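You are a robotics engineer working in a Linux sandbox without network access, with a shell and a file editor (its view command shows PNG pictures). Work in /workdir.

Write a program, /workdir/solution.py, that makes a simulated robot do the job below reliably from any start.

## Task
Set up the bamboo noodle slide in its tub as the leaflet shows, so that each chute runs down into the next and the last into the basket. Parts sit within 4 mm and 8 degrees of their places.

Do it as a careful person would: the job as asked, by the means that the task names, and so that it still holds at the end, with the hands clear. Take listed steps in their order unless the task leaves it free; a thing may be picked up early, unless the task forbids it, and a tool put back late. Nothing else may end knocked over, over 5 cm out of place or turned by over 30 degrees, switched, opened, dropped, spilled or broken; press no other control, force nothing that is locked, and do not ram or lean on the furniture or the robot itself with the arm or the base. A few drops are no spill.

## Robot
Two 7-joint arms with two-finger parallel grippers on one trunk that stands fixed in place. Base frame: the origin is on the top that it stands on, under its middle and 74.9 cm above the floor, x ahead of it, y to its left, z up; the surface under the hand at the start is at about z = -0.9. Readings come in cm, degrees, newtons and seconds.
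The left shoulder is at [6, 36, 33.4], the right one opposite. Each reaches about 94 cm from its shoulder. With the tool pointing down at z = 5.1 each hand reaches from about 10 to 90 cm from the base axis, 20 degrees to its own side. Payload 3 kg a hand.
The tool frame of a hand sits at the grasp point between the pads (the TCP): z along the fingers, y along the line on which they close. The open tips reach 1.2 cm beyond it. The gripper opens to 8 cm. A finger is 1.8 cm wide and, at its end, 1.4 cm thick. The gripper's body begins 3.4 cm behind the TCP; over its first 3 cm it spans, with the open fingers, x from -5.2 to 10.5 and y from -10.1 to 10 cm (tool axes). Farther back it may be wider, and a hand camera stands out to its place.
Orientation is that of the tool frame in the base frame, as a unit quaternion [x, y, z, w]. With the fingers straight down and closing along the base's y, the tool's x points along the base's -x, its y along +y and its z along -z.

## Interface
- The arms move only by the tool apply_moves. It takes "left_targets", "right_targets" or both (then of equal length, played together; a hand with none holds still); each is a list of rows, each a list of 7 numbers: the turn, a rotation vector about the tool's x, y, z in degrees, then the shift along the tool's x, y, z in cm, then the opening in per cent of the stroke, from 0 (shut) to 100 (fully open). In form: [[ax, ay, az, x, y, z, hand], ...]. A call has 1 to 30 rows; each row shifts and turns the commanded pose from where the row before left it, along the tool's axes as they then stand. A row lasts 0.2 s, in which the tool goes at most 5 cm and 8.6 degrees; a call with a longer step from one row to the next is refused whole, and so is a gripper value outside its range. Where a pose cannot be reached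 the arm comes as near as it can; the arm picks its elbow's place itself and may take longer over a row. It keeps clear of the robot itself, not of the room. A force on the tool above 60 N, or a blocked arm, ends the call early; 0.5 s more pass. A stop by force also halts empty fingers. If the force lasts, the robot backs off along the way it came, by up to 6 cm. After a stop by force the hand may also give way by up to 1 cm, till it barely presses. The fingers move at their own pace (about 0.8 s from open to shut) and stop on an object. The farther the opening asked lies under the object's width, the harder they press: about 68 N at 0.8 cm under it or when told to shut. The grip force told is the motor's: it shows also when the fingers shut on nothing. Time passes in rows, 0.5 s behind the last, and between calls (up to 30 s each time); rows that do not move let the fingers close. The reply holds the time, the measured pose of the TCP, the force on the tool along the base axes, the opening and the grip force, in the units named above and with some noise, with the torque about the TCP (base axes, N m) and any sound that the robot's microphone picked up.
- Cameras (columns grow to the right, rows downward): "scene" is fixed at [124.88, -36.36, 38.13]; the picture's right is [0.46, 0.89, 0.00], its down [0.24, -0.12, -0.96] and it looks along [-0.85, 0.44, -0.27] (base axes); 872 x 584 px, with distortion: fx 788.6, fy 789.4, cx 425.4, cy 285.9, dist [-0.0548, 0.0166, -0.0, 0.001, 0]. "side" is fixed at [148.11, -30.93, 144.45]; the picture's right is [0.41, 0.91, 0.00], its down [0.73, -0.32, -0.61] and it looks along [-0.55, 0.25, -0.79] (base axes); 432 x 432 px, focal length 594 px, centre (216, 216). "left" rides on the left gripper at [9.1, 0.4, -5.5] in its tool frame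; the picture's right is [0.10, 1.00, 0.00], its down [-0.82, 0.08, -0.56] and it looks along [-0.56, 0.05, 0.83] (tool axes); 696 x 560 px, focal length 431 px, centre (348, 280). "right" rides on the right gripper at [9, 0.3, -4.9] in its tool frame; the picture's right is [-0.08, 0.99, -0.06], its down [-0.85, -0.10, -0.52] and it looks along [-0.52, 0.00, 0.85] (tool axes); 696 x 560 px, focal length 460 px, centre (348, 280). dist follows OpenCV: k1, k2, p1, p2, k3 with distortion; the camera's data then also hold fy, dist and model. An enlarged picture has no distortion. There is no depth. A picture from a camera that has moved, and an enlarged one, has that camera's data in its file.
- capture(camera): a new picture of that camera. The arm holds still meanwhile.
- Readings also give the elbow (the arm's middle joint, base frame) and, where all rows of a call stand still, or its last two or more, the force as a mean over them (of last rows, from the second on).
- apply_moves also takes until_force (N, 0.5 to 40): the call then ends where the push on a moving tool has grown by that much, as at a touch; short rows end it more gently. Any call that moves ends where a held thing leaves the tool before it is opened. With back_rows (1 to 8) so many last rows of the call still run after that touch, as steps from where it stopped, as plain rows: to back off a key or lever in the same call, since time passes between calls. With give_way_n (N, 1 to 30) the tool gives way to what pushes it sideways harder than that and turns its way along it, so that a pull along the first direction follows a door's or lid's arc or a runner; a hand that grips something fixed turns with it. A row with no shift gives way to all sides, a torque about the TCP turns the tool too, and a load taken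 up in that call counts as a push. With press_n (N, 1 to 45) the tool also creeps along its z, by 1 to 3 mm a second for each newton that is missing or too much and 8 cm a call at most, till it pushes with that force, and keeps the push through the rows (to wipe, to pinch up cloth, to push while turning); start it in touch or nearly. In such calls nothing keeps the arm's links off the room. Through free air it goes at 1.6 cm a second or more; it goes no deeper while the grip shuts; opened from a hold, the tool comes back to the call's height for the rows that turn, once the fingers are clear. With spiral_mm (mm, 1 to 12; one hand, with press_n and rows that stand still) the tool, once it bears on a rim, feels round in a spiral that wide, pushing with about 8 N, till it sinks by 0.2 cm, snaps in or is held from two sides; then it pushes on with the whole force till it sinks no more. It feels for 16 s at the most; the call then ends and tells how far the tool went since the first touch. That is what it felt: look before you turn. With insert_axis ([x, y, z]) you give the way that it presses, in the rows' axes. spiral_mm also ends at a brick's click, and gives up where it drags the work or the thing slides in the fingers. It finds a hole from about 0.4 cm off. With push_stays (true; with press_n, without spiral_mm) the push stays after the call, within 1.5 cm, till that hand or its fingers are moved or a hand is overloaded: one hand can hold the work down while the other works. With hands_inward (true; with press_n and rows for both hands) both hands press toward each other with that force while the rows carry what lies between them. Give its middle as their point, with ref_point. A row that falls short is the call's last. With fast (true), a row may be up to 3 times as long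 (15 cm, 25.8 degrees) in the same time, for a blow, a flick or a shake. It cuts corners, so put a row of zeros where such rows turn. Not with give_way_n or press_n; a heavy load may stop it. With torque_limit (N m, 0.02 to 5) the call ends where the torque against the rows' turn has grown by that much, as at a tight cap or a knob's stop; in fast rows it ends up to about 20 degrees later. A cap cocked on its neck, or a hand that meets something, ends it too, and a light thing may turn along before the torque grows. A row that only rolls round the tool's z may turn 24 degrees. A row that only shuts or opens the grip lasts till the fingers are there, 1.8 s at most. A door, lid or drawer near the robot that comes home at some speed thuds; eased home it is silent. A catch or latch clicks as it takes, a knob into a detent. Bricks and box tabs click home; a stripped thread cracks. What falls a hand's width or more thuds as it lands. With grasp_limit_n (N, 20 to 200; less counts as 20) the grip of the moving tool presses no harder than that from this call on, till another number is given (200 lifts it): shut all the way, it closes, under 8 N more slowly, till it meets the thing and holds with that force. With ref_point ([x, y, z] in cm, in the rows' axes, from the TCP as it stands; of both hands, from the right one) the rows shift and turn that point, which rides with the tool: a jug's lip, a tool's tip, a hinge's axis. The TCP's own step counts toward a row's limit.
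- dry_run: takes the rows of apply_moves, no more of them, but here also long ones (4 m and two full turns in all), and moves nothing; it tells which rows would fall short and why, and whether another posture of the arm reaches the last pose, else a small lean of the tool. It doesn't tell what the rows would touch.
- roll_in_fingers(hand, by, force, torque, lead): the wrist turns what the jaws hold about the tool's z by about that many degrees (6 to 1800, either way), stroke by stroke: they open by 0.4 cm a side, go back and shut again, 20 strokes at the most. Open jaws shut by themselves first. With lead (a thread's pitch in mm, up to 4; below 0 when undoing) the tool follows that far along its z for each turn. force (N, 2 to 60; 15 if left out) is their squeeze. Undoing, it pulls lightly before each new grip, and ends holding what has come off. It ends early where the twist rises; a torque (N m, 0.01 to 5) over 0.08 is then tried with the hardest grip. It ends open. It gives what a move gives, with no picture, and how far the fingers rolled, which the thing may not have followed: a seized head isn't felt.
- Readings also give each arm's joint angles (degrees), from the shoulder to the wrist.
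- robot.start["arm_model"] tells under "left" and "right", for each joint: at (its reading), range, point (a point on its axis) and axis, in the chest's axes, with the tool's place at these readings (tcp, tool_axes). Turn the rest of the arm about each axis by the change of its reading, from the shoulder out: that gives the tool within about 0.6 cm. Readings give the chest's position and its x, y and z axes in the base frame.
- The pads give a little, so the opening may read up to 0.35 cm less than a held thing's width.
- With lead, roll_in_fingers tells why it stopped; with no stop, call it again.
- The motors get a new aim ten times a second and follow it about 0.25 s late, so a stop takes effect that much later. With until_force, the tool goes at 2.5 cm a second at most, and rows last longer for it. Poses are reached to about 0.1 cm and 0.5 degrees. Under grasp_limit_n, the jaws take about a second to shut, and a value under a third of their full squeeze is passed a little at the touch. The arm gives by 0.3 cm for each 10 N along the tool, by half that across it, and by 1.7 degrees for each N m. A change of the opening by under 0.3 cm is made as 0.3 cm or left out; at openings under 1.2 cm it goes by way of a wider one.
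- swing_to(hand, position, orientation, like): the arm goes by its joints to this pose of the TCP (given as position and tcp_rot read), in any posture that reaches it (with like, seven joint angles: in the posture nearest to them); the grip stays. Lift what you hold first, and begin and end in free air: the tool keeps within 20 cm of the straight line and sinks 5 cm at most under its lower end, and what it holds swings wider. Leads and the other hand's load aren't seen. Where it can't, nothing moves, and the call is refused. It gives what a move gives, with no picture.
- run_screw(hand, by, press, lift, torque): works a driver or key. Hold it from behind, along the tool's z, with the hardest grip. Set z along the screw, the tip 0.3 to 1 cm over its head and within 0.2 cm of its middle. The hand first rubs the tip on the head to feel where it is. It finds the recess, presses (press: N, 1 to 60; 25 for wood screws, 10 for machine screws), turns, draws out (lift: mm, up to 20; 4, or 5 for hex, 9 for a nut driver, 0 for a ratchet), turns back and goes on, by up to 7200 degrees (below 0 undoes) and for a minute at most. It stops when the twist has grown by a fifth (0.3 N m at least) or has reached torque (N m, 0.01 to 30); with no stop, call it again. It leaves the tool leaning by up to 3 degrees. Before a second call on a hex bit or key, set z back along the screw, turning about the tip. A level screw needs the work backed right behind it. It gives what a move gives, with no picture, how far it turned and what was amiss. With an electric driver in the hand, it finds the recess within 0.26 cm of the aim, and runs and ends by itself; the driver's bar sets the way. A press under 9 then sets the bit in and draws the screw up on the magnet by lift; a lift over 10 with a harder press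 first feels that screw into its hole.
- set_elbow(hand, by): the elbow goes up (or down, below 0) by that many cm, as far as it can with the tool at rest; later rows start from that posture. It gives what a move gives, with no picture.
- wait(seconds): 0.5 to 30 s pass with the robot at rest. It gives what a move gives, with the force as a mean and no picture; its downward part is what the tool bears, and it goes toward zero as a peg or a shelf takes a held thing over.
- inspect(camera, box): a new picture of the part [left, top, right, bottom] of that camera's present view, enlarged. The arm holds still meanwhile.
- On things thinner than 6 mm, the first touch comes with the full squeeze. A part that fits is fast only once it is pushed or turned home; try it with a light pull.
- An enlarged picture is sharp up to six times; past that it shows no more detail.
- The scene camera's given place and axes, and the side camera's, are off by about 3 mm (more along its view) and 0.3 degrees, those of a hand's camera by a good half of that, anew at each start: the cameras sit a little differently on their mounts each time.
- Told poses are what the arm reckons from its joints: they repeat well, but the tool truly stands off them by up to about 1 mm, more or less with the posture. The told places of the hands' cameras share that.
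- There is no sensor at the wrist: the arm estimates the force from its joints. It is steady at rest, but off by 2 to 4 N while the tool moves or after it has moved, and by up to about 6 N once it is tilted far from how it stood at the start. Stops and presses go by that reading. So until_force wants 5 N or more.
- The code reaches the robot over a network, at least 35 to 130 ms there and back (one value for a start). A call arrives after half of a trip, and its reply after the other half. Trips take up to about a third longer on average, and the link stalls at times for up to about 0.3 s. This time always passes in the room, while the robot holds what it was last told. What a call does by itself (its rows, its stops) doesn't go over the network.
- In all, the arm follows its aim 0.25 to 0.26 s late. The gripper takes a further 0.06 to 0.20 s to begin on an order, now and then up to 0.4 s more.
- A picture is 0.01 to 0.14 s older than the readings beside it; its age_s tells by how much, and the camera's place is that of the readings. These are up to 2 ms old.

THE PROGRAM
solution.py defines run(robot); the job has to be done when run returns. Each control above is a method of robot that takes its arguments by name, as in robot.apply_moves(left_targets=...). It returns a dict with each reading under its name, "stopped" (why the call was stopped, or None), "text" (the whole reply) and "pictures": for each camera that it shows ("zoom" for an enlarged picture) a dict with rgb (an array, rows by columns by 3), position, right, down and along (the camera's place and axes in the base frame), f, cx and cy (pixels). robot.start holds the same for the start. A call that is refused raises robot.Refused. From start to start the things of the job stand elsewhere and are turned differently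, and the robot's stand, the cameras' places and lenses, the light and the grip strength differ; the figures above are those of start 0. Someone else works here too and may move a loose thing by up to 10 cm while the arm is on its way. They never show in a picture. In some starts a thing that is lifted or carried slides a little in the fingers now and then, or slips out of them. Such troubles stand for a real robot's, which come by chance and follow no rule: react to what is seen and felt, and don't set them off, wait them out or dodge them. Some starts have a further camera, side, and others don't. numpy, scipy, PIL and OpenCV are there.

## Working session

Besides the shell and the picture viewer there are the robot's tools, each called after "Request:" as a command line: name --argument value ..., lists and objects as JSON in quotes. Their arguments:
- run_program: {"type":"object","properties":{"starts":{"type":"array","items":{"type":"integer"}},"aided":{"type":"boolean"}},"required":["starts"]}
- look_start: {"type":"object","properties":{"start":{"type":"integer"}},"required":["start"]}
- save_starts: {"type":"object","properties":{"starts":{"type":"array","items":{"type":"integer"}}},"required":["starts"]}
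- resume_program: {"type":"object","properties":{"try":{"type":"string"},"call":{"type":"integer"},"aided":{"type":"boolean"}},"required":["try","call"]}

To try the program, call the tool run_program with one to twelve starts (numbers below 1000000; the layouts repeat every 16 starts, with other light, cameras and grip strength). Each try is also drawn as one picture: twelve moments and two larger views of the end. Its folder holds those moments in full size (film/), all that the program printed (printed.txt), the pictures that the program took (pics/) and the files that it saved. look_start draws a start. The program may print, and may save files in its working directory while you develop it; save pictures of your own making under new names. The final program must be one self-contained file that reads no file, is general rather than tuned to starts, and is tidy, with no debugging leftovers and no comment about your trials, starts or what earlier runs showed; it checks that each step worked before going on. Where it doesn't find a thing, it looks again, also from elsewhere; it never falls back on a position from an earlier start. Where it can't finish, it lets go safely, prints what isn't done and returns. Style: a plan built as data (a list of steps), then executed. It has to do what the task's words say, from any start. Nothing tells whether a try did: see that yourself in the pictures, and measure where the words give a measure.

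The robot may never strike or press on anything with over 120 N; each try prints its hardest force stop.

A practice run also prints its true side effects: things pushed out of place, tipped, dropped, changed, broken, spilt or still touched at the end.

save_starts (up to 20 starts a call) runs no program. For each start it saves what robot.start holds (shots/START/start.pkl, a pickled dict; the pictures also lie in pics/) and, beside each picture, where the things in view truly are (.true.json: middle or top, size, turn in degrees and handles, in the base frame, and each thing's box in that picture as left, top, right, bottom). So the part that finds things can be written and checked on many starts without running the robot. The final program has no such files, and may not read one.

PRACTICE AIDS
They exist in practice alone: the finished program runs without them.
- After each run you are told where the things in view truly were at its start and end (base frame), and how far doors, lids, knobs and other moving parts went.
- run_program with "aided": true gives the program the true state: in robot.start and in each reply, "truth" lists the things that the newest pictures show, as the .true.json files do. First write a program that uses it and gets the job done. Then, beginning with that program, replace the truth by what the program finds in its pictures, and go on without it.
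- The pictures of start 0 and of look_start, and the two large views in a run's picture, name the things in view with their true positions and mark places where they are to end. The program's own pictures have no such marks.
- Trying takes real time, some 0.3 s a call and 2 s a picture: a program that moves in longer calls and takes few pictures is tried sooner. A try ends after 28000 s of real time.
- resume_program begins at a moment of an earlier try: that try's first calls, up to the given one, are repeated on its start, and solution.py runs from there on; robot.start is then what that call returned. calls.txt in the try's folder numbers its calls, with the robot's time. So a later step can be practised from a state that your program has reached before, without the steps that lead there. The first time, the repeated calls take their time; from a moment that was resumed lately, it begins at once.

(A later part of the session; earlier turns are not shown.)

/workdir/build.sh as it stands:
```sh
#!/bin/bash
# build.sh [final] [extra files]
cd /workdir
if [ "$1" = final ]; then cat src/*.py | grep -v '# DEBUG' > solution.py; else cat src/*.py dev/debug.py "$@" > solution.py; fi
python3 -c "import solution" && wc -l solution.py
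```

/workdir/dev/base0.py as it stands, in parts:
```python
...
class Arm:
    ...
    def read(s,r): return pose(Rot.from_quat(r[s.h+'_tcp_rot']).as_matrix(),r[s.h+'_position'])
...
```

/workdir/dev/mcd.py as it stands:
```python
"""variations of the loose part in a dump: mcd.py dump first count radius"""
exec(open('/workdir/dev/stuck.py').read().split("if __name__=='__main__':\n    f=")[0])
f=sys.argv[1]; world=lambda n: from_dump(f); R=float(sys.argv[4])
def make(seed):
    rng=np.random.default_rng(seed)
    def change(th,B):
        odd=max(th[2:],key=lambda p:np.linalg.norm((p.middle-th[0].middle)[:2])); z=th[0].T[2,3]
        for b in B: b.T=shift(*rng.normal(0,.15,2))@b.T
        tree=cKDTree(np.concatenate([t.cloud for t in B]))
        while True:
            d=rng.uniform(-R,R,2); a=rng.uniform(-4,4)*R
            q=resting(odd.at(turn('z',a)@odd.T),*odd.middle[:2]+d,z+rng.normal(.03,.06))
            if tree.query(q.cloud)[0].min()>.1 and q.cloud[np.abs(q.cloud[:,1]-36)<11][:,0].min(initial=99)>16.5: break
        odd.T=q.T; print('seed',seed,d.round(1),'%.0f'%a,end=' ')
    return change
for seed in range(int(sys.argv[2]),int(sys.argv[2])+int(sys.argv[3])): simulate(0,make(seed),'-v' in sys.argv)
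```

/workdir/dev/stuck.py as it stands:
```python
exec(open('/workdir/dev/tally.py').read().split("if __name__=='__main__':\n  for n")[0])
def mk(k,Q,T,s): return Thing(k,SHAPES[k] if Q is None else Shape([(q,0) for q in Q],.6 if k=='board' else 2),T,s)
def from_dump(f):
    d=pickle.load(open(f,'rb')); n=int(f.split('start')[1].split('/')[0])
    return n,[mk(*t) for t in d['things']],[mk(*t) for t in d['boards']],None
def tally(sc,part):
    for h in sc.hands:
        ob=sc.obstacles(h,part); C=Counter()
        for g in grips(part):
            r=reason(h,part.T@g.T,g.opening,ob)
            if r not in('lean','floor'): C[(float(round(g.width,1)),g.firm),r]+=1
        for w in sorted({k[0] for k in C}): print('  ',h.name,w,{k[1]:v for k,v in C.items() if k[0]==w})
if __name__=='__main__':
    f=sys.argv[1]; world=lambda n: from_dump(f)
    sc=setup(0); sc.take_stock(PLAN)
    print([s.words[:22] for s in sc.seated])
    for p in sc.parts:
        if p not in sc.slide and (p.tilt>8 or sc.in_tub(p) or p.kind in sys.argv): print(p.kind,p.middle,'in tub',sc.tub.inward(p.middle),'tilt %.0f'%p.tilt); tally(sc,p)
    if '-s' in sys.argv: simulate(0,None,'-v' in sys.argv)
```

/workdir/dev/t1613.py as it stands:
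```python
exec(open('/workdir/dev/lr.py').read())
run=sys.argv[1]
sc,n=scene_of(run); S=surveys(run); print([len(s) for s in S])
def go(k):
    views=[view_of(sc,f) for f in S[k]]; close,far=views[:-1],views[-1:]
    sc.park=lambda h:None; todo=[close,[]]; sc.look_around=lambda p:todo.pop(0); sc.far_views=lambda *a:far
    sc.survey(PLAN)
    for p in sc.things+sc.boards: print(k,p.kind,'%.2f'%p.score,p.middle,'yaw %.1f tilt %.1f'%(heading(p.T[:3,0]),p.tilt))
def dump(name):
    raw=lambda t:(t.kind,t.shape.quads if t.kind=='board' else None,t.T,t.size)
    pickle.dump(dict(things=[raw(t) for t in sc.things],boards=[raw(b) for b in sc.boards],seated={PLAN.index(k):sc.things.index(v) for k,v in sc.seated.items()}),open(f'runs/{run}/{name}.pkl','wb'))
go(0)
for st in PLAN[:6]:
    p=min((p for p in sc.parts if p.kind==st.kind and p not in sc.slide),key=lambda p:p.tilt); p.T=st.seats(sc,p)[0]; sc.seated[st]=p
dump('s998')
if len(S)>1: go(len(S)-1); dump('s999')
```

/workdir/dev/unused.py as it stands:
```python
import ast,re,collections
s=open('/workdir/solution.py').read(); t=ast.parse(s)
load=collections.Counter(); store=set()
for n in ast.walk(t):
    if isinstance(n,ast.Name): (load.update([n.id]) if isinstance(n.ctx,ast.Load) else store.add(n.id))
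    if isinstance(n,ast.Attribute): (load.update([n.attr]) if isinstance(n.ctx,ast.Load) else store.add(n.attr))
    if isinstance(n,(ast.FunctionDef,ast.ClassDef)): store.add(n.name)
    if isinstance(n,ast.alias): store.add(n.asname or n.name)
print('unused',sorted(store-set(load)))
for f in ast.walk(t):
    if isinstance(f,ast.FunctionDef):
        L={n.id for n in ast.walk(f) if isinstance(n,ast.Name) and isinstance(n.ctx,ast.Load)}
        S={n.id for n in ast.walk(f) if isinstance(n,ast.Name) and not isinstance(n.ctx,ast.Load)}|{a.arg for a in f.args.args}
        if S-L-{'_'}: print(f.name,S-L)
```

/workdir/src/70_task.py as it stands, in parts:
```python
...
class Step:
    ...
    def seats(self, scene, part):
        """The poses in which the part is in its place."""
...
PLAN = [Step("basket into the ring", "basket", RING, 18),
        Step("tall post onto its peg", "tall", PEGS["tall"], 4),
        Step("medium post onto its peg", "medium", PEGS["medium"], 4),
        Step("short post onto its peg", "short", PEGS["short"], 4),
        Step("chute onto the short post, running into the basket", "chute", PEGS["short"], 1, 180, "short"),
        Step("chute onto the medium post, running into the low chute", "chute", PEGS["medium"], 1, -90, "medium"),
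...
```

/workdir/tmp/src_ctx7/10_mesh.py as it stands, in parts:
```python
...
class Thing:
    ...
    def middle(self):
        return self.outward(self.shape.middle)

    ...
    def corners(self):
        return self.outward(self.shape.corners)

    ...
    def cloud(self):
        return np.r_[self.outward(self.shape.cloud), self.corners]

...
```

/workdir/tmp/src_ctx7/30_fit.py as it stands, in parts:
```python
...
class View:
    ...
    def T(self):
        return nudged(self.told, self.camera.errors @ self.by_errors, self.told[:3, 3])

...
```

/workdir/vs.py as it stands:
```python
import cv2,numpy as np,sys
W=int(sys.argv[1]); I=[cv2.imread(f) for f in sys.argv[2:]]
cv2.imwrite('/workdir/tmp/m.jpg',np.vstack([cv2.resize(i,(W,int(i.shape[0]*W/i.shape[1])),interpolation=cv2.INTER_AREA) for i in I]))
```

Request:
run_program --starts '[1613,109,77,61]'

```text
start 1613: the program ran to its end; ended at 701 s after 381 calls; force stops 0; side effects: none; picture: runs/030_start1613/film.png
truly, at the start (base frame, cm): noodle tub middle [43.0, 15.5, 0.8], turned 108.0 degrees; catch basket middle [57.5, -8.5, 2.0], turned -23.0 degrees; short bamboo post middle [59.2, -16.7, 3.2], turned -86.0 degrees; bamboo chute middle [52.5, 44.5, 3.0], turned 79.0 degrees; medium bamboo post middle [37.6, -8.5, 6.1], turned 150.0 degrees; bamboo chute middle [38.9, 47.5, 3.0], turned 92.0 degrees; tall bamboo post middle [37.7, -15.1, 9.0], turned 84.0 degrees; bamboo chute middle [23.4, 46.2, 1.2], turned 131.0 degrees; bamboo post board middle [48.4, -11.8, -0.4], turned 103.0 degrees; noodle slide leaflet middle [17.8, 4.5, 12.5], turned 105.0 degrees
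truly, at the end (base frame, cm): noodle tub middle [43.0, 15.5, 0.8], turned 108.0 degrees; catch basket middle [51.1, 10.0, 2.5], turned 35.0 degrees; short bamboo post middle [49.1, 19.6, 3.6], turned 18.0 degrees; bamboo chute middle [49.0, 19.7, 8.4], turned -72.0 degrees; medium bamboo post middle [38.7, 22.0, 6.6], turned -163.0 degrees; bamboo chute middle [38.6, 22.0, 14.3], turned 18.0 degrees; tall bamboo post middle [36.2, 11.7, 9.5], turned 107.0 degrees; bamboo chute middle [36.2, 11.6, 20.2], turned 108.0 degrees; chute board middle [40.7, 45.7, 0.0], turned 99.0 degrees
Looking again: stopped in row 5 (right hand): the held thing left the tool; the commanded pose is now the measured one.
The slide is set up.

start 109: the program ran to its end; ended at 588 s after 325 calls; force stops 0; side effects: none; picture: runs/030_start109/film.png
truly, at the start (base frame, cm): noodle tub middle [43.0, 15.4, 0.8], turned 108.0 degrees; catch basket middle [57.5, -8.5, 2.0], turned -23.0 degrees; short bamboo post middle [59.2, -16.8, 3.2], turned -86.0 degrees; bamboo chute middle [52.6, 44.5, 3.0], turned 79.0 degrees; medium bamboo post middle [37.6, -8.5, 6.1], turned 150.0 degrees; bamboo chute middle [39.0, 47.5, 3.0], turned 92.0 degrees; tall bamboo post middle [37.7, -15.1, 9.0], turned 84.0 degrees; bamboo chute middle [23.5, 46.5, 1.2], turned 132.0 degrees; bamboo post board middle [48.4, -11.9, -0.4], turned 103.0 degrees; chute board middle [40.7, 45.7, 0.0], turned 99.0 degrees
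truly, at the end (base frame, cm): noodle tub middle [43.0, 15.4, 0.8], turned 108.0 degrees; catch basket middle [51.1, 9.9, 2.5], turned 35.0 degrees; short bamboo post middle [49.1, 19.6, 3.6], turned -73.0 degrees; bamboo chute middle [49.0, 19.7, 8.4], turned -73.0 degrees; medium bamboo post middle [38.7, 22.0, 6.6], turned -162.0 degrees; bamboo chute middle [38.6, 22.0, 14.3], turned 18.0 degrees; tall bamboo post middle [36.2, 11.7, 9.5], turned 108.0 degrees; bamboo chute middle [36.3, 11.6, 20.2], turned 108.0 degrees; chute board middle [40.7, 45.7, 0.0], turned 99.0 degrees
The slide is set up.

start 77: the program ran to its end; ended at 831 s after 433 calls; force stops 0; side effects: none; picture: runs/030_start77/film.png
truly, at the start (base frame, cm): noodle tub middle [43.0, 15.4, 0.8], turned 108.0 degrees; catch basket middle [57.5, -8.5, 2.0], turned -23.0 degrees; short bamboo post middle [59.2, -16.8, 3.2], turned -86.0 degrees; bamboo chute middle [52.6, 44.5, 3.0], turned 79.0 degrees; medium bamboo post middle [37.6, -8.5, 6.1], turned 150.0 degrees; bamboo chute middle [39.0, 47.4, 3.0], turned 92.0 degrees; tall bamboo post middle [37.7, -15.1, 9.0], turned 84.0 degrees; bamboo chute middle [23.5, 46.5, 1.2], turned 132.0 degrees; bamboo post board middle [48.4, -11.9, -0.4], turned 103.0 degrees; noodle slide leaflet middle [17.8, 4.5, 12.5], turned 105.0 degrees; chute board middle [40.7, 45.7, 0.0], turned 99.0 degrees
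truly, at the end (base frame, cm): noodle tub middle [43.0, 15.5, 0.8], turned 108.0 degrees; catch basket middle [51.1, 10.0, 2.5], turned 35.0 degrees; short bamboo post middle [49.2, 19.7, 3.6], turned -72.0 degrees; bamboo chute middle [49.2, 19.8, 8.4], turned -72.0 degrees; medium bamboo post middle [38.7, 22.1, 6.6], turned 107.0 degrees; bamboo chute middle [38.6, 22.0, 14.3], turned 17.0 degrees; tall bamboo post middle [36.2, 11.8, 9.5], turned 108.0 degrees; bamboo chute middle [36.3, 11.6, 20.2], turned 107.0 degrees; chute board middle [40.7, 45.6, 0.0], turned 99.0 degrees
Looking again: stopped in row 13 (left hand): the held thing left the tool; the commanded pose is now the measured one.
Looking again: the short post is not where it should be.
The slide is set up.

start 61: the program ran to its end; ended at 712 s after 385 calls; force stops 0; side effects: none; picture: runs/030_start61/film.png
truly, at the start (base frame, cm): noodle tub middle [43.0, 15.4, 0.8], turned 108.0 degrees; catch basket middle [57.5, -8.5, 2.0], turned -23.0 degrees; short bamboo post middle [59.2, -16.8, 3.2], turned -86.0 degrees; bamboo chute middle [52.6, 44.5, 3.0], turned 79.0 degrees; medium bamboo post middle [37.6, -8.5, 6.1], turned 150.0 degrees; bamboo chute middle [39.0, 47.4, 3.0], turned 92.0 degrees; tall bamboo post middle [37.7, -15.1, 9.0], turned 84.0 degrees; bamboo chute middle [23.6, 46.4, 1.2], turned 130.0 degrees; chute board middle [40.7, 45.7, 0.0], turned 99.0 degrees; bamboo post board middle [48.4, -11.9, -0.4], turned 103.0 degrees; noodle slide leaflet middle [17.8, 4.5, 12.5], turned 105.0 degrees
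truly, at the end (base frame, cm): noodle tub middle [43.0, 15.4, 0.8], turned 107.0 degrees; catch basket middle [51.0, 9.9, 2.5], turned 35.0 degrees; short bamboo post middle [49.1, 19.5, 3.6], turned 17.0 degrees; bamboo chute middle [49.1, 19.6, 8.4], turned -72.0 degrees; medium bamboo post middle [38.7, 22.0, 6.6], turned -162.0 degrees; bamboo chute middle [38.6, 22.0, 14.3], turned 18.0 degrees; tall bamboo post middle [36.2, 11.6, 9.5], turned 107.0 degrees; bamboo chute middle [36.2, 11.5, 20.2], turned 107.0 degrees; chute board middle [40.7, 45.7, 0.0], turned 99.0 degrees
Looking again: stopped in row 6 (left hand): the held thing left the tool; the commanded pose is now the measured one.
The slide is set up.
```

```bash
cd /workdir; for n in 1613 109 77 61; do echo == $n; sed -n '/reach left chute \[2[234]/,$p' runs/030_start$n/log.txt | grep -E "reach|gripped|in hand|left at|touched" | head -16; done; for f in tmp/a.txt tmp/b.txt; do grep -c OK $f; grep -v "OK.*tr 0" $f; done
```

```text
== 1613
   reach left chute [23.4 46.2  1.1] cost 12.5 grip 602 [ 0.  -1.5 -0. ] lean 24 open 4.2 STOPOVER
   gripped 2.75 2.83 miss [-0.06 -0.05  0.04]
      in hand moved [ 0.04  0.02 -0.  ] [-0.  -0.2 -0.2]
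   touched [0.07 0.08 0.08] [-0.3, -0.5, -0.8]
      in hand moved [-0.05  0.01  0.04] [-0.   0.1 -0.2]
   left at [0.05 0.11 0.  ] deg 0.4
   reach left chute [46.1 52.1  1.9] cost 9.5 grip 495 [-8.1  0.   5.4] lean 42 open 2.0 STOPOVER
   gripped 0.4 0.4 miss [-0.01 -0.07 -0.06]
      in hand moved [ 0.   -0.03  0.03] [ 0.3 -0.   0.5]
   touched [ 0.03 -0.01  0.02] [0.8, -1.9, 2.7]
      in hand moved [ 0.07  0.02 -0.02] [ 0.5 -0.7 -0.2]
   left at [-0.01  0.01  0.02] deg 0.3
   reach left chute [46.  52.   2.9] cost 4.5 grip 248 [ 2.  -0.   3.7] lean 7 open 6.4 
   gripped 4.45 4.45 miss [-0.02 -0.03 -0.05]
      in hand moved [-0.15  0.08  0.24] [0.  0.2 0. ]
   touched [-0.05 -0.03 -0.02] [0.3, 1.0, 1.5]
== 109
   reach left chute [23.4 46.5  1.3] cost 12.8 grip 600 [ 0.  -1.5 -0. ] lean 24 open 4.2 STOPOVER
   gripped 2.76 2.83 miss [0.03 0.06 0.03]
      in hand moved [-0.03  0.13 -0.02] [ 0.  -0.1 -0.1]
   touched [0.04 0.08 0.02] [0.8, -1.8, 2.1]
      in hand moved [-0.01 -0.   -0.  ] [-0.1  0.3  0. ]
   left at [0.04 0.06 0.01] deg 0.4
   reach left chute [46.  52.1  2. ] cost 9.6 grip 495 [-8.1  0.   5.4] lean 42 open 2.0 STOPOVER
   gripped 0.39 0.4 miss [ 0.05 -0.01 -0.03]
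      in hand moved [ 0.03 -0.   -0.11] [-0.6 -0.6 -0.4]
   touched [ 0.04 -0.06  0.03] [0.2, -0.2, 4.8]
      in hand moved [ 0.05  0.05 -0.09] [ 0.4 -2.4  0.2]
   left at [-0.03  0.09  0.06] deg 0.4
   reach left chute [46.  52.1  3. ] cost 4.5 grip 248 [ 2.  -0.   3.7] lean 7 open 6.4 
   gripped 4.47 4.44 miss [ 0.01 -0.01 -0.03]
      in hand moved [-0.08  0.02  0.13] [-0.1  0.  -0.3]
   touched [0.12 0.02 0.03] [-2.9, -0.7, 4.3]
== 77
   reach left chute [23.5 46.5  1.2] cost 12.6 grip 600 [ 0.  -1.5 -0. ] lean 24 open 4.2 STOPOVER
   gripped 2.77 2.83 miss [-0.02  0.04 -0.04]
      in hand moved [0.   0.06 0.04] [ 0.2  0.1 -0.5]
   touched [0.03 0.04 0.  ] [1.6, -1.2, 2.9]
      in hand moved [ 0.03  0.01 -0.03] [-0.   0.4 -0. ]
   left at [0.01 0.06 0.05] deg 0.4
   reach left chute [46.  52.1  2. ] cost 9.5 grip 495 [-8.1  0.   5.4] lean 42 open 2.0 STOPOVER
   gripped 0.4 0.4 miss [0.06 0.04 0.  ]
      in hand moved [-0.04  0.08 -0.02] [0.3 0.4 0.3]
   touched [0.07 0.08 0.06] [1.8, -2.0, 3.1]
      in hand moved [-0.06  0.01  0.02] [ 0.3 -0.2  0.1]
   left at [ 0.05 -0.02  0.08] deg 0.4
   reach left chute [46.1 52.   3. ] cost 4.5 grip 248 [ 2.  -0.   3.7] lean 7 open 6.4 
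   gripped 4.46 4.45 miss [-0.01  0.06 -0.04]
      in hand moved [-0.05  0.1  -0.04] [-0.   0.1 -0. ]
   touched [ 0.02 -0.04  0.08] [0.2, -1.5, 5.7]
== 61
   reach left chute [23.5 46.3  1.2] cost 12.7 grip 600 [ 0.  -1.5 -0. ] lean 24 open 4.2 STOPOVER
   gripped 2.75 2.83 miss [-0.04  0.04  0.01]
      in hand moved [-0.04  0.1   0.06] [ 0.3 -0.   0.3]
   touched [0.07 0.03 0.03] [-0.9, -0.7, 1.4]
      in hand moved [-0.03 -0.05  0.03] [-0.1  0.3  0.2]
   left at [0.12 0.03 0.08] deg 0.3
   reach left chute [46.1 52.   2.1] cost 9.6 grip 495 [-8.1  0.   5.4] lean 42 open 2.0 STOPOVER
   gripped 0.4 0.4 miss [-0.01  0.09  0.06]
      in hand moved [-0.14 -0.07  0.1 ] [-0.2 -1.1  1. ]
   touched [ 0.01  0.04 -0.06] [-0.7, -2.0, 3.1]
      in hand moved [ 0.01  0.01 -0.02] [ 0.5 -0.1  0. ]
   left at [ 0.02  0.08 -0.01] deg 0.8
   reach left chute [34.  50.1  3. ] cost 5.9 grip 280 [ 1.  -0.   3.9] lean 22 open 6.4 
   gripped 4.45 4.44 miss [-0.03  0.01 -0.02]
      in hand moved [-0.08 -0.01  0.2 ] [ 0.1 -0.   0. ]
   touched [ 0.05 -0.04  0.01] [-0.6, 1.0, 1.4]
0
60
```

```bash
cd /workdir && export OMP_NUM_THREADS=1 OPENBLAS_NUM_THREADS=1 && pgrep -af "dev/mc13.py" | cut -c1-120
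```

```text
10860 sh -c for l in 6 14 0; do python3 dev/mc13.py $l 0 20 1.0; done
```

Request:
save_starts --starts '[102,1606,110,1615,1603,114,113,116,103]'

```text
shots/102: start.pkl, pics/000_scene.true.json, pics/000_right.true.json, pics/000_left.true.json, pics/000_side.true.json
shots/1606: start.pkl, pics/000_scene.true.json, pics/000_right.true.json, pics/000_left.true.json, pics/000_side.true.json
shots/110: start.pkl, pics/000_scene.true.json, pics/000_right.true.json, pics/000_left.true.json, pics/000_side.true.json
shots/1615: start.pkl, pics/000_scene.true.json, pics/000_right.true.json, pics/000_left.true.json, pics/000_side.true.json
shots/1603: start.pkl, pics/000_scene.true.json, pics/000_right.true.json, pics/000_left.true.json, pics/000_side.true.json
shots/114: start.pkl, pics/000_scene.true.json, pics/000_right.true.json, pics/000_left.true.json, pics/000_side.true.json
shots/113: start.pkl, pics/000_scene.true.json, pics/000_right.true.json, pics/000_left.true.json, pics/000_side.true.json
shots/116: start.pkl, pics/000_scene.true.json, pics/000_right.true.json, pics/000_left.true.json, pics/000_side.true.json
shots/103: start.pkl, pics/000_scene.true.json, pics/000_right.true.json, pics/000_left.true.json, pics/000_side.true.json
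```

```bash
cd /workdir && export OMP_NUM_THREADS=1 OPENBLAS_NUM_THREADS=1 && kill 10860 10865; python3 - <<'EOF'
s=open('dev/t1613.py').read()
s=s[:s.index('go(0)\n')]+'''go(0)
odd=max(sc.parts,key=lambda p:p.tilt*10*(p.tilt>20)+(p.kind=='chute')*50-p.middle[0])
for st in PLAN:
    c=[p for p in sc.parts if p.kind==st.kind and p not in sc.slide and p is not odd]
    if not c: break
    c[0].T=st.seats(sc,c[0])[0]; sc.seated[st]=c[0]
dump('s998')
'''
open('dev/mkodd.py','w').write(s)
s=open('dev/mcd.py').read()
s=s.replace("key=lambda p:np.linalg.norm((p.middle-th[0].middle)[:2])); z=th[0].T[2,3]","key=lambda p:p.tilt*10*(p.tilt>20)+np.linalg.norm((p.middle-th[0].middle)[:2])); z=odd.corners[:,2].min()")
s=s.replace("tree=cKDTree(np.concatenate([t.cloud for t in B]))","tree=cKDTree(np.concatenate([t.cloud for t in B])); least=min(.1,tree.query(odd.cloud)[0].min())")
s=s.replace("if tree.query(q.cloud)[0].min()>.1 and q.cloud[np.abs(q.cloud[:,1]-36)<11][:,0].min(initial=99)>16.5: break","if tree.query(q.cloud)[0].min()>=least and q.cloud[np.abs(q.cloud[:,1]-36)<8][:,0].min(initial=99)>13: break")
s=s.replace("rng.normal(.03,.06)","rng.normal(0,.05)")
open('dev/mcd.py','w').write(s)
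EOF
(for r in 028_start1606 028_start112 028_start114 028_start116; do python3 dev/mkodd.py $r >/dev/null; echo "== $r"; timeout 900 python3 dev/mcd.py runs/$r/s998.pkl 0 24 1.0; done > tmp/a.txt 2>&1 &
for r in 027_start110 028_start1615 027_start102 027_start103; do python3 dev/mkodd.py $r >/dev/null; echo "== $r"; timeout 900 python3 dev/mcd.py runs/$r/s998.pkl 24 24 1.0; done > tmp/b.txt 2>&1; wait); for f in tmp/a.txt tmp/b.txt; do grep -c OK $f; grep -v "OK.*tr 0" $f; done
```

```text
Still running in the background as job /tmp/bash_jobs.1000/ad4fbf8b0834 (pid 11244).
```

```bash
cd /workdir; cat /tmp/bash_jobs.1000/ad4fbf8b0834/stdout /tmp/bash_jobs.1000/ad4fbf8b0834/stderr; diff -r src tmp/src_ctx7
```

```text
96
== 028_start1606
== 028_start112
== 028_start114
== 028_start116
96
== 027_start110
== 028_start1615
== 027_start102
== 027_start103
diff -r src/55_grips.py tmp/src_ctx7/55_grips.py
53c53
<         for roll, back, spare in itertools.product(range(90, 271, 10), (0.75, 1.3, 1.6), (1.4, 0.8)):  # by the socket
---
>         for roll, back, spare in itertools.product(range(90, 271, 10), (0.75, 1.3), (1.4, 0.8)):    # by the socket
diff -r src/70_task.py tmp/src_ctx7/70_task.py
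50c50
<     return [(part, T, [T, HOVER @ T]) for T in poses]
---
>     return [(part, T, [HOVER @ T]) for T in poses]
```

```bash
cd /workdir && ./build.sh final && awk 'length>120' solution.py; grep -n -i -E "debug|pickle|open\(|truth" solution.py; python3 dev/unused.py; cp solution.py tmp/solution_final_b.py
```

```text
1771 solution.py
unused ['_', '__init__', 'run']
__init__ {'layer'}
```

Request:
run_program --starts '[3200,3201,3202,3203,3204,3205,3206,3207,3212,3213,3214,3215]'

```text
start 3200: the program ran to its end; ended at 479 s after 262 calls; force stops 0; side effects: none; picture: runs/032_start3200/film.png
truly, at the start (base frame, cm): noodle tub middle [44.0, 12.1, 0.6], turned 108.0 degrees; catch basket middle [60.2, -10.0, 1.8], turned 65.0 degrees; short bamboo post middle [60.7, -23.4, 2.9], turned 82.0 degrees; bamboo chute middle [49.3, 42.2, 2.7], turned 134.0 degrees; medium bamboo post middle [44.4, -8.7, 5.8], turned -104.0 degrees; bamboo chute middle [44.3, 37.5, 2.7], turned -55.0 degrees; tall bamboo post middle [52.0, -17.7, 8.6], turned -9.0 degrees; bamboo chute middle [30.1, 37.9, 2.7], turned 171.0 degrees; bamboo post board middle [56.4, -13.9, -0.5], turned 111.0 degrees; chute board middle [43.5, 39.7, -0.2], turned 114.0 degrees; noodle slide leaflet middle [20.2, -0.5, 12.3], turned 112.0 degrees
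truly, at the end (base frame, cm): noodle tub middle [44.0, 12.1, 0.6], turned 108.0 degrees; catch basket middle [51.9, 6.6, 2.3], turned -175.0 degrees; short bamboo post middle [50.0, 16.1, 3.4], turned -162.0 degrees; bamboo chute middle [39.7, 18.4, 13.7], turned 18.0 degrees; medium bamboo post middle [39.8, 18.5, 6.2], turned -70.0 degrees; bamboo chute middle [37.5, 8.3, 19.5], turned 108.0 degrees; tall bamboo post middle [37.4, 8.4, 9.1], turned 19.0 degrees; bamboo chute middle [50.0, 16.3, 8.0], turned -73.0 degrees
Next: basket into the ring.
Next: tall post onto its peg.
Next: medium post onto its peg.
Next: short post onto its peg.
Next: chute onto the short post, running into the basket.
Next: chute onto the medium post, running into the low chute.
Next: chute onto the tall post, running into the middle chute.
The slide is set up.

start 3201: the program ran to its end; ended at 519 s after 276 calls; force stops 0; side effects: none; picture: runs/032_start3201/film.png
truly, at the start (base frame, cm): noodle tub middle [50.4, 5.3, 1.4], turned 72.0 degrees; catch basket middle [60.0, -26.8, 2.6], turned -63.0 degrees; short bamboo post middle [52.1, -30.8, 3.7], turned -127.0 degrees; bamboo chute middle [66.9, 31.5, 3.5], turned -123.0 degrees; medium bamboo post middle [45.7, -16.0, 6.5], turned 98.0 degrees; bamboo chute middle [60.4, 35.8, 3.5], turned -123.0 degrees; tall bamboo post middle [38.8, -25.1, 9.2], turned -90.0 degrees; bamboo chute middle [36.0, 32.6, 2.7], turned -4.0 degrees; bamboo post board middle [49.2, -23.3, 0.3], turned 69.0 degrees; noodle slide leaflet middle [22.7, 4.5, 13.2], turned 78.0 degrees
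truly, at the end (base frame, cm): noodle tub middle [50.4, 5.3, 1.4], turned 72.0 degrees; catch basket middle [53.5, -3.4, 3.0], turned 55.0 degrees; short bamboo post middle [57.4, 5.2, 4.1], turned 72.0 degrees; bamboo chute middle [43.1, 6.1, 19.8], turned 72.0 degrees; medium bamboo post middle [50.7, 12.8, 6.9], turned -18.0 degrees; bamboo chute middle [50.6, 12.8, 14.2], turned -18.0 degrees; tall bamboo post middle [43.1, 6.2, 9.6], turned -110.0 degrees; bamboo chute middle [57.4, 5.3, 8.6], turned -108.0 degrees
Next: basket into the ring.
Next: tall post onto its peg.
Next: medium post onto its peg.
Next: short post onto its peg.
Next: chute onto the short post, running into the basket.
Next: chute onto the medium post, running into the low chute.
Next: chute onto the tall post, running into the middle chute.
The slide is set up.

start 3202: the program ran to its end; ended at 757 s after 395 calls; force stops 0; side effects: none; picture: runs/032_start3202/film.png
truly, at the start (base frame, cm): noodle tub middle [50.1, 3.9, 1.4], turned 79.0 degrees; catch basket middle [53.6, -19.8, 2.8], turned 96.0 degrees; short bamboo post middle [44.8, -31.0, 3.9], turned 164.0 degrees; bamboo chute middle [66.0, 29.9, 3.6], turned -120.0 degrees; medium bamboo post middle [36.6, -23.9, 6.8], turned 64.0 degrees; bamboo chute middle [59.7, 36.9, 3.6], turned -123.0 degrees; tall bamboo post middle [38.4, -18.3, 9.7], turned -141.0 degrees; bamboo chute middle [38.0, 37.7, 2.8], turned 149.0 degrees; bamboo post board middle [48.0, -22.6, 0.3], turned 78.0 degrees; noodle slide leaflet middle [24.3, 7.6, 13.1], turned 81.0 degrees
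truly, at the end (base frame, cm): noodle tub middle [50.1, 3.9, 1.4], turned 79.0 degrees; catch basket middle [54.6, -4.7, 3.1], turned -125.0 degrees; short bamboo post middle [57.4, 4.6, 4.2], turned -101.0 degrees; bamboo chute middle [49.4, 11.7, 14.8], turned -11.0 degrees; medium bamboo post middle [49.5, 11.7, 7.1], turned 81.0 degrees; bamboo chute middle [57.5, 4.7, 9.0], turned -101.0 degrees; tall bamboo post middle [42.5, 3.8, 10.0], turned -101.0 degrees; bamboo chute middle [42.5, 3.7, 20.6], turned 79.0 degrees
Next: basket into the ring.
Next: tall post onto its peg.
Next: medium post onto its peg.
Next: short post onto its peg.
Looking again: stopped in row 13 (right hand): the held thing left the tool; the commanded pose is now the measured one.
Next: short post onto its peg.
Next: chute onto the short post, running into the basket.
Looking again: stopped in row 5 (left hand): the held thing left the tool; the commanded pose is now the measured one.
Next: chute onto the short post, running into the basket.
Next: chute onto the medium post, running into the low chute.
Next: chute onto the tall post, running into the middle chute.
The slide is set up.

start 3203: the program ran to its end; ended at 1257 s after 623 calls; force stops 0; side effects: none; picture: runs/032_start3203/film.png
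truly, at the start (base frame, cm): noodle tub middle [47.7, 17.2, 0.6], turned 99.0 degrees; catch basket middle [46.5, -17.1, 1.8], turned -120.0 degrees; short bamboo post middle [57.7, -20.5, 2.9], turned -145.0 degrees; bamboo chute middle [46.6, 51.2, 2.7], turned 120.0 degrees; medium bamboo post middle [39.2, -1.3, 5.8], turned 5.0 degrees; bamboo chute middle [38.5, 45.4, 2.7], turned -67.0 degrees; tall bamboo post middle [47.1, -3.7, 8.6], turned 63.0 degrees; bamboo chute middle [30.5, 39.7, 2.7], turned -75.0 degrees; bamboo post board middle [50.1, -11.4, -0.6], turned 81.0 degrees; chute board middle [38.5, 45.4, -0.2], turned 113.0 degrees
truly, at the end (base frame, cm): noodle tub middle [47.7, 17.2, 0.6], turned 99.0 degrees; catch basket middle [54.6, 10.7, 2.2], turned -56.0 degrees; short bamboo post middle [54.1, 20.3, 3.3], turned 10.0 degrees; bamboo chute middle [40.7, 14.4, 19.4], turned 99.0 degrees; medium bamboo post middle [44.4, 24.1, 6.2], turned -81.0 degrees; bamboo chute middle [44.3, 24.1, 13.7], turned 9.0 degrees; tall bamboo post middle [40.6, 14.5, 9.0], turned 98.0 degrees; bamboo chute middle [54.1, 20.4, 8.0], turned -81.0 degrees; chute board middle [38.5, 45.4, -0.2], turned 113.0 degrees
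Next: basket into the ring.
Looking again: the basket is not where it should be.
Next: basket into the ring.
Next: tall post onto its peg.
Next: medium post onto its peg.
Next: short post onto its peg.
Next: chute onto the short post, running into the basket.
Looking again: stopped in row 19 (left hand): the held thing left the tool; the commanded pose is now the measured one.
Next: chute onto the short post, running into the basket.
Looking again: stopped in row 12 (left hand): the held thing left the tool; the commanded pose is now the measured one.
Next: chute onto the short post, running into the basket.
Next: chute onto the medium post, running into the low chute.
Looking again: stopped in row 5 (left hand): the held thing left the tool; the commanded pose is now the measured one.
Next: chute onto the medium post, running into the low chute.
Looking again: stopped in row 5 (left hand): the held thing left the tool; the commanded pose is now the measured one.
Next: chute onto the medium post, running into the low chute.
Next: chute onto the medium post, running into the low chute.
Next: chute onto the tall post, running into the middle chute.
Next: chute onto the tall post, running into the middle chute.
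The slide is set up.

start 3204: the program ran to its end; ended at 1345 s after 652 calls; force stops 0; side effects: none; picture: runs/032_start3204/film.png
truly, at the start (base frame, cm): noodle tub middle [50.4, 16.0, 0.9], turned 87.0 degrees; catch basket middle [61.2, -8.1, 2.1], turned 50.0 degrees; short bamboo post middle [50.5, -20.3, 3.1], turned 180.0 degrees; bamboo chute middle [60.2, 42.0, 2.9], turned 84.0 degrees; medium bamboo post middle [44.3, -12.6, 6.0], turned -39.0 degrees; bamboo chute middle [52.4, 43.9, 2.9], turned -102.0 degrees; tall bamboo post middle [42.7, -17.5, 8.8], turned -113.0 degrees; bamboo chute middle [35.3, 41.5, 2.2], turned -16.0 degrees; bamboo post board middle [51.7, -13.9, -0.3], turned 87.0 degrees; noodle slide leaflet middle [22.2, 8.1, 12.6], turned 96.0 degrees; chute board middle [52.3, 43.8, 0.1], turned 78.0 degrees
truly, at the end (base frame, cm): noodle tub middle [50.4, 16.0, 0.9], turned 87.0 degrees; catch basket middle [55.9, 8.4, 2.5], turned 74.0 degrees; short bamboo post middle [57.3, 17.7, 3.6], turned 177.0 degrees; bamboo chute middle [57.3, 17.8, 8.2], turned -93.0 degrees; medium bamboo post middle [48.7, 23.3, 6.4], turned 177.0 degrees; bamboo chute middle [55.9, 46.7, 2.0], turned 151.0 degrees; tall bamboo post middle [43.0, 14.9, 9.2], turned -93.0 degrees; bamboo chute middle [48.6, 23.4, 13.8], turned -3.0 degrees
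se is now the measured one.
Next: medium post onto its peg.
Next: medium post onto its peg.
Next: short post onto its peg.
Next: chute onto the short post, running into the basket.
Next: chute onto the medium post, running into the low chute.
Looking again: the short post is no longer where it was.
Next: chute onto the medium post, running into the low chute.
Looking again: stopped in row 25 (left hand): the held thing left the tool; the commanded pose is now the measured one.
Next: chute onto the medium post, running into the low chute.
Next: chute onto the tall post, running into the middle chute.
Next: chute onto the tall post, running into the middle chute.
Next: chute onto the tall post, running into the middle chute.
Next: chute onto the tall post, running into the middle chute.
Next: chute onto the tall post, running into the middle chute.
Next: chute onto the tall post, running into the middle chute.
Next: chute onto the tall post, running into the middle chute.
Next: chute onto the tall post, running into the middle chute.
Next: chute onto the tall post, running into the middle chute.
Next: chute onto the tall post, running into the middle chute.
Next: chute onto the tall post, running into the middle chute.
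Next: chute onto the tall post, running into the middle chute.
Next: chute onto the tall post, running into the middle chute.
Next: chute onto the tall post, running into the middle chute.
Next: chute onto the tall post, running into the middle chute.
Next: chute onto the tall post, running into the middle chute.
Next: chute onto the tall post, running into the middle chute.
Next: chute onto the tall post, running into the middle chute.
Next: chute onto the tall post, running into the middle chute.
Next: chute onto the tall post, running into the middle chute.
Next: chute onto the tall post, running into the middle chute.
Next: chute onto the tall post, running into the middle chute.
Next: chute onto the tall post, running into the middle chute.
Next: chute onto the tall post, running into the middle chute.
Next: chute onto the tall post, running into the middle chute.
Next: chute onto the tall post, running into the middle chute.
Next: chute onto the tall post, running into the middle chute.
Next: chute onto the tall post, running into the middle chute.
Next: chute onto the tall post, running into the middle chute.
Next: chute onto the tall post, running into the middle chute.
Not done: chute onto the tall post, running into the middle chute

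start 3205: the program ran to its end; ended at 618 s after 322 calls; force stops 0; side effects: none; picture: runs/032_start3205/film.png
truly, at the start (base frame, cm): noodle tub middle [49.3, 12.1, 0.9], turned 29.0 degrees; catch basket middle [61.6, -14.2, 2.1], turned 157.0 degrees; short bamboo post middle [41.2, -24.7, 3.2], turned 100.0 degrees; bamboo chute middle [52.6, 42.7, 2.9], turned -79.0 degrees; medium bamboo post middle [50.0, -10.1, 6.0], turned 60.0 degrees; bamboo chute middle [44.6, 39.0, 2.9], turned 97.0 degrees; tall bamboo post middle [44.1, -7.9, 8.9], turned 107.0 degrees; bamboo chute middle [34.3, 39.4, 2.9], turned -66.0 degrees; bamboo post board middle [52.9, -17.0, -0.3], turned 85.0 degrees; chute board middle [44.5, 41.1, 0.1], turned 101.0 degrees
truly, at the end (base frame, cm): noodle tub middle [49.3, 12.1, 0.9], turned 29.0 degrees; catch basket middle [45.5, 3.3, 2.5], turned -140.0 degrees; short bamboo post middle [54.4, 7.1, 3.6], turned 29.0 degrees; bamboo chute middle [54.5, 7.2, 8.3], turned -151.0 degrees; medium bamboo post middle [54.7, 17.4, 6.4], turned -151.0 degrees; bamboo chute middle [54.6, 17.6, 13.9], turned -61.0 degrees; tall bamboo post middle [44.4, 17.7, 9.3], turned 120.0 degrees; bamboo chute middle [44.3, 17.7, 19.6], turned 30.0 degrees
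Next: basket into the ring.
Next: tall post onto its peg.
Next: medium post onto its peg.
Next: short post onto its peg.
Next: chute onto the short post, running into the basket.
Next: chute onto the medium post, running into the low chute.
Next: chute onto the tall post, running into the middle chute.
Looking again: the medium post is no longer where it was.
Next: chute onto the tall post, running into the middle chute.
The slide is set up.

start 3206: the program ran to its end; ended at 521 s after 277 calls; force stops 0; side effects: none; picture: runs/032_start3206/film.png
truly, at the start (base frame, cm): noodle tub middle [49.6, 13.6, 0.8], turned 92.0 degrees; catch basket middle [65.0, -14.8, 2.0], turned 35.0 degrees; short bamboo post middle [45.5, -28.3, 3.1], turned -123.0 degrees; bamboo chute middle [60.4, 41.9, 2.8], turned 90.0 degrees; medium bamboo post middle [44.0, -12.7, 6.0], turned 141.0 degrees; bamboo chute middle [49.4, 41.8, 2.8], turned -93.0 degrees; tall bamboo post middle [50.6, -10.5, 8.9], turned 78.0 degrees; bamboo chute middle [22.7, 39.2, 2.1], turned 158.0 degrees; bamboo post board middle [55.2, -17.8, -0.4], turned 102.0 degrees; chute board middle [51.8, 42.4, -0.1], turned 88.0 degrees; noodle slide leaflet middle [19.4, 5.6, 12.4], turned 101.0 degrees
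truly, at the end (base frame, cm): noodle tub middle [49.6, 13.6, 0.8], turned 92.0 degrees; catch basket middle [55.8, 6.1, 2.4], turned 176.0 degrees; short bamboo post middle [56.6, 15.9, 3.5], turned -89.0 degrees; bamboo chute middle [56.6, 16.0, 8.3], turned -89.0 degrees; medium bamboo post middle [47.3, 21.0, 6.4], turned 2.0 degrees; bamboo chute middle [47.2, 21.0, 14.1], turned 2.0 degrees; tall bamboo post middle [42.2, 11.9, 9.3], turned 92.0 degrees; bamboo chute middle [42.2, 11.8, 19.9], turned 91.0 degrees
Next: basket into the ring.
Next: tall post onto its peg.
Next: medium post onto its peg.
Next: short post onto its peg.
Next: chute onto the short post, running into the basket.
Next: chute onto the medium post, running into the low chute.
Next: chute onto the medium post, running into the low chute.
Next: chute onto the tall post, running into the middle chute.
The slide is set up.

start 3207: the program ran to its end; ended at 485 s after 259 calls; force stops 0; side effects: none; picture: runs/032_start3207/film.png
truly, at the start (base frame, cm): noodle tub middle [50.8, 14.0, 1.1], turned 74.0 degrees; catch basket middle [57.6, -9.4, 2.3], turned 85.0 degrees; short bamboo post middle [49.5, -24.1, 3.5], turned -165.0 degrees; bamboo chute middle [64.7, 36.8, 3.2], turned -62.0 degrees; medium bamboo post middle [41.2, -18.4, 6.5], turned 115.0 degrees; bamboo chute middle [52.2, 41.3, 3.2], turned -100.0 degrees; tall bamboo post middle [45.2, -6.0, 9.5], turned -157.0 degrees; bamboo chute middle [40.4, 43.2, 2.4], turned 85.0 degrees; bamboo post board middle [53.3, -16.2, -0.2], turned 91.0 degrees; chute board middle [54.5, 41.1, 0.2], turned 67.0 degrees
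truly, at the end (base frame, cm): noodle tub middle [50.8, 14.0, 1.1], turned 74.0 degrees; catch basket middle [54.6, 4.6, 2.8], turned -37.0 degrees; short bamboo post middle [58.4, 14.0, 3.9], turned 164.0 degrees; bamboo chute middle [58.5, 14.1, 8.9], turned -106.0 degrees; medium bamboo post middle [50.9, 22.0, 7.0], turned -16.0 degrees; bamboo chute middle [50.8, 22.1, 14.9], turned -16.0 degrees; tall bamboo post middle [42.9, 14.6, 10.0], turned 164.0 degrees; bamboo chute middle [42.9, 14.5, 21.0], turned 74.0 degrees
Next: basket into the ring.
Next: tall post onto its peg.
Next: medium post onto its peg.
Next: short post onto its peg.
Next: chute onto the short post, running into the basket.
Next: chute onto the medium post, running into the low chute.
Next: chute onto the tall post, running into the middle chute.
The slide is set up.

start 3212: the program ran to its end; ended at 465 s after 258 calls; force stops 0; side effects: none; picture: runs/032_start3212/film.png
truly, at the start (base frame, cm): noodle tub middle [44.9, 18.0, 0.9], turned 99.0 degrees; catch basket middle [62.2, -3.1, 2.2], turned 125.0 degrees; short bamboo post middle [68.1, -12.9, 3.3], turned 144.0 degrees; bamboo chute middle [52.2, 48.2, 3.0], turned -81.0 degrees; medium bamboo post middle [42.9, -1.0, 6.3], turned -4.0 degrees; bamboo chute middle [43.8, 46.6, 3.0], turned 100.0 degrees; tall bamboo post middle [54.4, -10.9, 9.2], turned 66.0 degrees; bamboo chute middle [33.9, 48.0, 3.0], turned -82.0 degrees; bamboo post board middle [55.1, -8.3, -0.3], turned 99.0 degrees; noodle slide leaflet middle [20.7, 6.9, 12.5], turned 98.0 degrees; chute board middle [43.8, 46.7, 0.0], turned 99.0 degrees
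truly, at the end (base frame, cm): noodle tub middle [44.9, 18.0, 0.9], turned 99.0 degrees; catch basket middle [52.2, 11.3, 2.6], turned 164.0 degrees; short bamboo post middle [51.6, 21.3, 3.7], turned -171.0 degrees; bamboo chute middle [51.6, 21.4, 8.6], turned -81.0 degrees; medium bamboo post middle [41.6, 25.3, 6.7], turned 10.0 degrees; bamboo chute middle [41.4, 25.3, 14.5], turned 9.0 degrees; tall bamboo post middle [37.6, 15.3, 9.6], turned 99.0 degrees; bamboo chute middle [37.6, 15.2, 20.5], turned 99.0 degrees
Next: basket into the ring.
Next: tall post onto its peg.
Next: medium post onto its peg.
Next: short post onto its peg.
Next: chute onto the short post, running into the basket.
Next: chute onto the medium post, running into the low chute.
Next: chute onto the tall post, running into the middle chute.
The slide is set up.

start 3213: the program ran to its end; ended at 714 s after 374 calls; force stops 0; side effects: none; picture: runs/032_start3213/film.png
truly, at the start (base frame, cm): noodle tub middle [43.0, 15.5, 0.8], turned 108.0 degrees; catch basket middle [57.5, -8.5, 2.0], turned -23.0 degrees; short bamboo post middle [59.2, -16.7, 3.2], turned -86.0 degrees; bamboo chute middle [52.5, 44.5, 3.0], turned 79.0 degrees; medium bamboo post middle [37.6, -8.5, 6.1], turned 150.0 degrees; bamboo chute middle [38.9, 47.5, 3.0], turned 93.0 degrees; tall bamboo post middle [37.7, -15.1, 9.0], turned 84.0 degrees; bamboo chute middle [23.5, 46.5, 1.2], turned 131.0 degrees; bamboo post board middle [48.4, -11.8, -0.4], turned 103.0 degrees; chute board middle [40.7, 45.7, 0.0], turned 99.0 degrees; noodle slide leaflet middle [17.8, 4.5, 12.5], turned 105.0 degrees
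truly, at the end (base frame, cm): noodle tub middle [43.0, 15.5, 0.8], turned 108.0 degrees; catch basket middle [51.1, 10.0, 2.5], turned 35.0 degrees; short bamboo post middle [49.1, 19.6, 3.6], turned -72.0 degrees; bamboo chute middle [49.1, 19.7, 8.4], turned -72.0 degrees; medium bamboo post middle [38.6, 22.1, 6.6], turned 108.0 degrees; bamboo chute middle [38.6, 22.1, 14.3], turned 18.0 degrees; tall bamboo post middle [36.2, 11.7, 9.5], turned 108.0 degrees; bamboo chute middle [36.2, 11.6, 20.2], turned 108.0 degrees; chute board middle [40.7, 45.7, 0.0], turned 99.0 degrees
Next: basket into the ring.
Next: tall post onto its peg.
Next: medium post onto its peg.
Next: short post onto its peg.
Next: chute onto the short post, running into the basket.
Next: chute onto the medium post, running into the low chute.
Looking again: the chute is not where it should be.
Next: chute onto the medium post, running into the low chute.
Next: chute onto the tall post, running into the middle chute.
Next: chute onto the tall post, running into the middle chute.
Next: chute onto the tall post, running into the middle chute.
The slide is set up.

start 3214: the program ran to its end; ended at 682 s after 350 calls; force stops 0; side effects: none; picture: runs/032_start3214/film.png
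truly, at the start (base frame, cm): noodle tub middle [50.3, 1.4, 1.5], turned 83.0 degrees; catch basket middle [57.5, -20.1, 2.7], turned 34.0 degrees; short bamboo post middle [61.4, -38.5, 3.9], turned 71.0 degrees; bamboo chute middle [63.4, 35.3, 3.7], turned 78.0 degrees; medium bamboo post middle [43.5, -23.3, 6.9], turned -100.0 degrees; bamboo chute middle [53.6, 33.6, 3.7], turned 104.0 degrees; tall bamboo post middle [48.0, -32.5, 10.0], turned 159.0 degrees; bamboo chute middle [36.9, 31.9, 1.8], turned 99.0 degrees; bamboo post board middle [53.2, -27.4, 0.2], turned 79.0 degrees; chute board middle [53.6, 33.7, 0.6], turned 104.0 degrees; noodle slide leaflet middle [21.6, 3.4, 13.1], turned 98.0 degrees
truly, at the end (base frame, cm): noodle tub middle [50.3, 1.4, 1.5], turned 83.0 degrees; catch basket middle [55.5, -7.2, 3.2], turned 96.0 degrees; short bamboo post middle [57.8, 2.6, 4.4], turned 173.0 degrees; bamboo chute middle [57.9, 2.8, 9.3], turned -97.0 degrees; medium bamboo post middle [49.1, 9.4, 7.4], turned -97.0 degrees; bamboo chute middle [48.9, 9.5, 15.4], turned -7.0 degrees; tall bamboo post middle [42.3, 0.8, 10.4], turned 173.0 degrees; bamboo chute middle [42.3, 0.7, 21.5], turned 83.0 degrees
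Next: basket into the ring.
Next: tall post onto its peg.
Next: medium post onto its peg.
Looking again: stopped in row 26 (left hand): the held thing left the tool; the commanded pose is now the measured one.
Next: short post onto its peg.
Next: chute onto the short post, running into the basket.
Next: chute onto the medium post, running into the low chute.
Next: chute onto the tall post, running into the middle chute.
Next: chute onto the tall post, running into the middle chute.
Next: chute onto the tall post, running into the middle chute.
The slide is set up.

start 3215: the program ran to its end; ended at 637 s after 346 calls; force stops 0; side effects: none; picture: runs/032_start3215/film.png
truly, at the start (base frame, cm): noodle tub middle [51.0, 8.3, 1.3], turned 78.0 degrees; catch basket middle [59.5, -19.6, 2.6], turned -18.0 degrees; short bamboo post middle [68.4, -34.0, 1.5], turned 31.0 degrees; bamboo chute middle [55.1, 40.9, 3.4], turned 94.0 degrees; medium bamboo post middle [49.1, -21.3, 6.6], turned -84.0 degrees; bamboo chute middle [48.7, 39.8, 3.4], turned 99.0 degrees; tall bamboo post middle [48.1, -12.4, 9.5], turned -174.0 degrees; bamboo chute middle [37.1, 41.3, 3.4], turned -72.0 degrees; bamboo post board middle [54.5, -20.3, 0.1], turned 89.0 degrees; chute board middle [48.7, 39.9, 0.5], turned 99.0 degrees
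truly, at the end (base frame, cm): noodle tub middle [51.0, 8.3, 1.3], turned 78.0 degrees; catch basket middle [55.2, -0.4, 3.0], turned 3.0 degrees; short bamboo post middle [58.3, 8.9, 4.1], turned 168.0 degrees; bamboo chute middle [50.3, 16.2, 14.7], turned -12.0 degrees; medium bamboo post middle [50.5, 16.1, 7.0], turned -102.0 degrees; bamboo chute middle [43.3, 8.3, 20.5], turned 78.0 degrees; tall bamboo post middle [43.3, 8.4, 9.9], turned 169.0 degrees; bamboo chute middle [58.4, 9.0, 8.9], turned -102.0 degrees
Next: basket into the ring.
Next: tall post onto its peg.
Next: medium post onto its peg.
Next: short post onto its peg.
Next: short post onto its peg.
Looking again: the short post is not where it should be.
Next: short post onto its peg.
Next: chute onto the short post, running into the basket.
Next: chute onto the medium post, running into the low chute.
Next: chute onto the tall post, running into the middle chute.
The slide is set up.
```

```bash
cd /workdir; head -12 runs/032_start3204/printed.txt; tail -32 runs/032_start3204/calls.txt | tr '\n' ';'; F=$(ls runs/032_start3204/pics/*.png | sort -t/ -k4 -n | tail -12); echo $F; python3 vs.py 520 $F
```

```text
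Next: basket into the ring.
Next: tall post onto its peg.
Next: medium post onto its peg.
Looking again: stopped in row 12 (left hand): the held thing left the tool; the commanded pose is now the measured one.
Next: medium post onto its peg.
Next: medium post onto its peg.
Next: short post onto its peg.
Next: chute onto the short post, running into the basket.
Next: chute onto the medium post, running into the low chute.
Looking again: the short post is no longer where it was.
Next: chute onto the medium post, running into the low chute.
Looking again: stopped in row 25 (left hand): the held thing left the tool; the commanded pose is now the measured one.
621 1279.1 s inspect;622 1280.2 s inspect;623 1280.7 s dry_run;624 1285.3 s apply_moves;625 1287.9 s dry_run;626 1293.5 s apply_moves;627 1293.6 s capture;628 1293.7 s inspect;629 1294.8 s inspect;630 1295.3 s dry_run;631 1300.9 s apply_moves;632 1304.2 s dry_run;633 1308.8 s apply_moves;634 1308.8 s capture;635 1309.0 s inspect;636 1310.0 s inspect;637 1310.5 s dry_run;638 1315.1 s apply_moves;639 1317.5 s dry_run;640 1323.1 s apply_moves;641 1323.2 s capture;642 1323.3 s inspect;643 1324.4 s inspect;644 1324.9 s dry_run;645 1330.5 s apply_moves;646 1333.8 s dry_run;647 1338.4 s apply_moves;648 1338.6 s capture;649 1338.7 s inspect;650 1339.8 s inspect;651 1340.3 s dry_run;652 1344.9 s apply_moves;runs/032_start3204/pics/681_left.png runs/032_start3204/pics/682_zoom.png runs/032_start3204/pics/683_zoom.png runs/032_start3204/pics/688_left.png runs/032_start3204/pics/689_zoom.png runs/032_start3204/pics/690_zoom.png runs/032_start3204/pics/695_left.png runs/032_start3204/pics/696_zoom.png runs/032_start3204/pics/697_zoom.png runs/032_start3204/pics/702_left.png runs/032_start3204/pics/703_zoom.png runs/032_start3204/pics/704_zoom.png
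```

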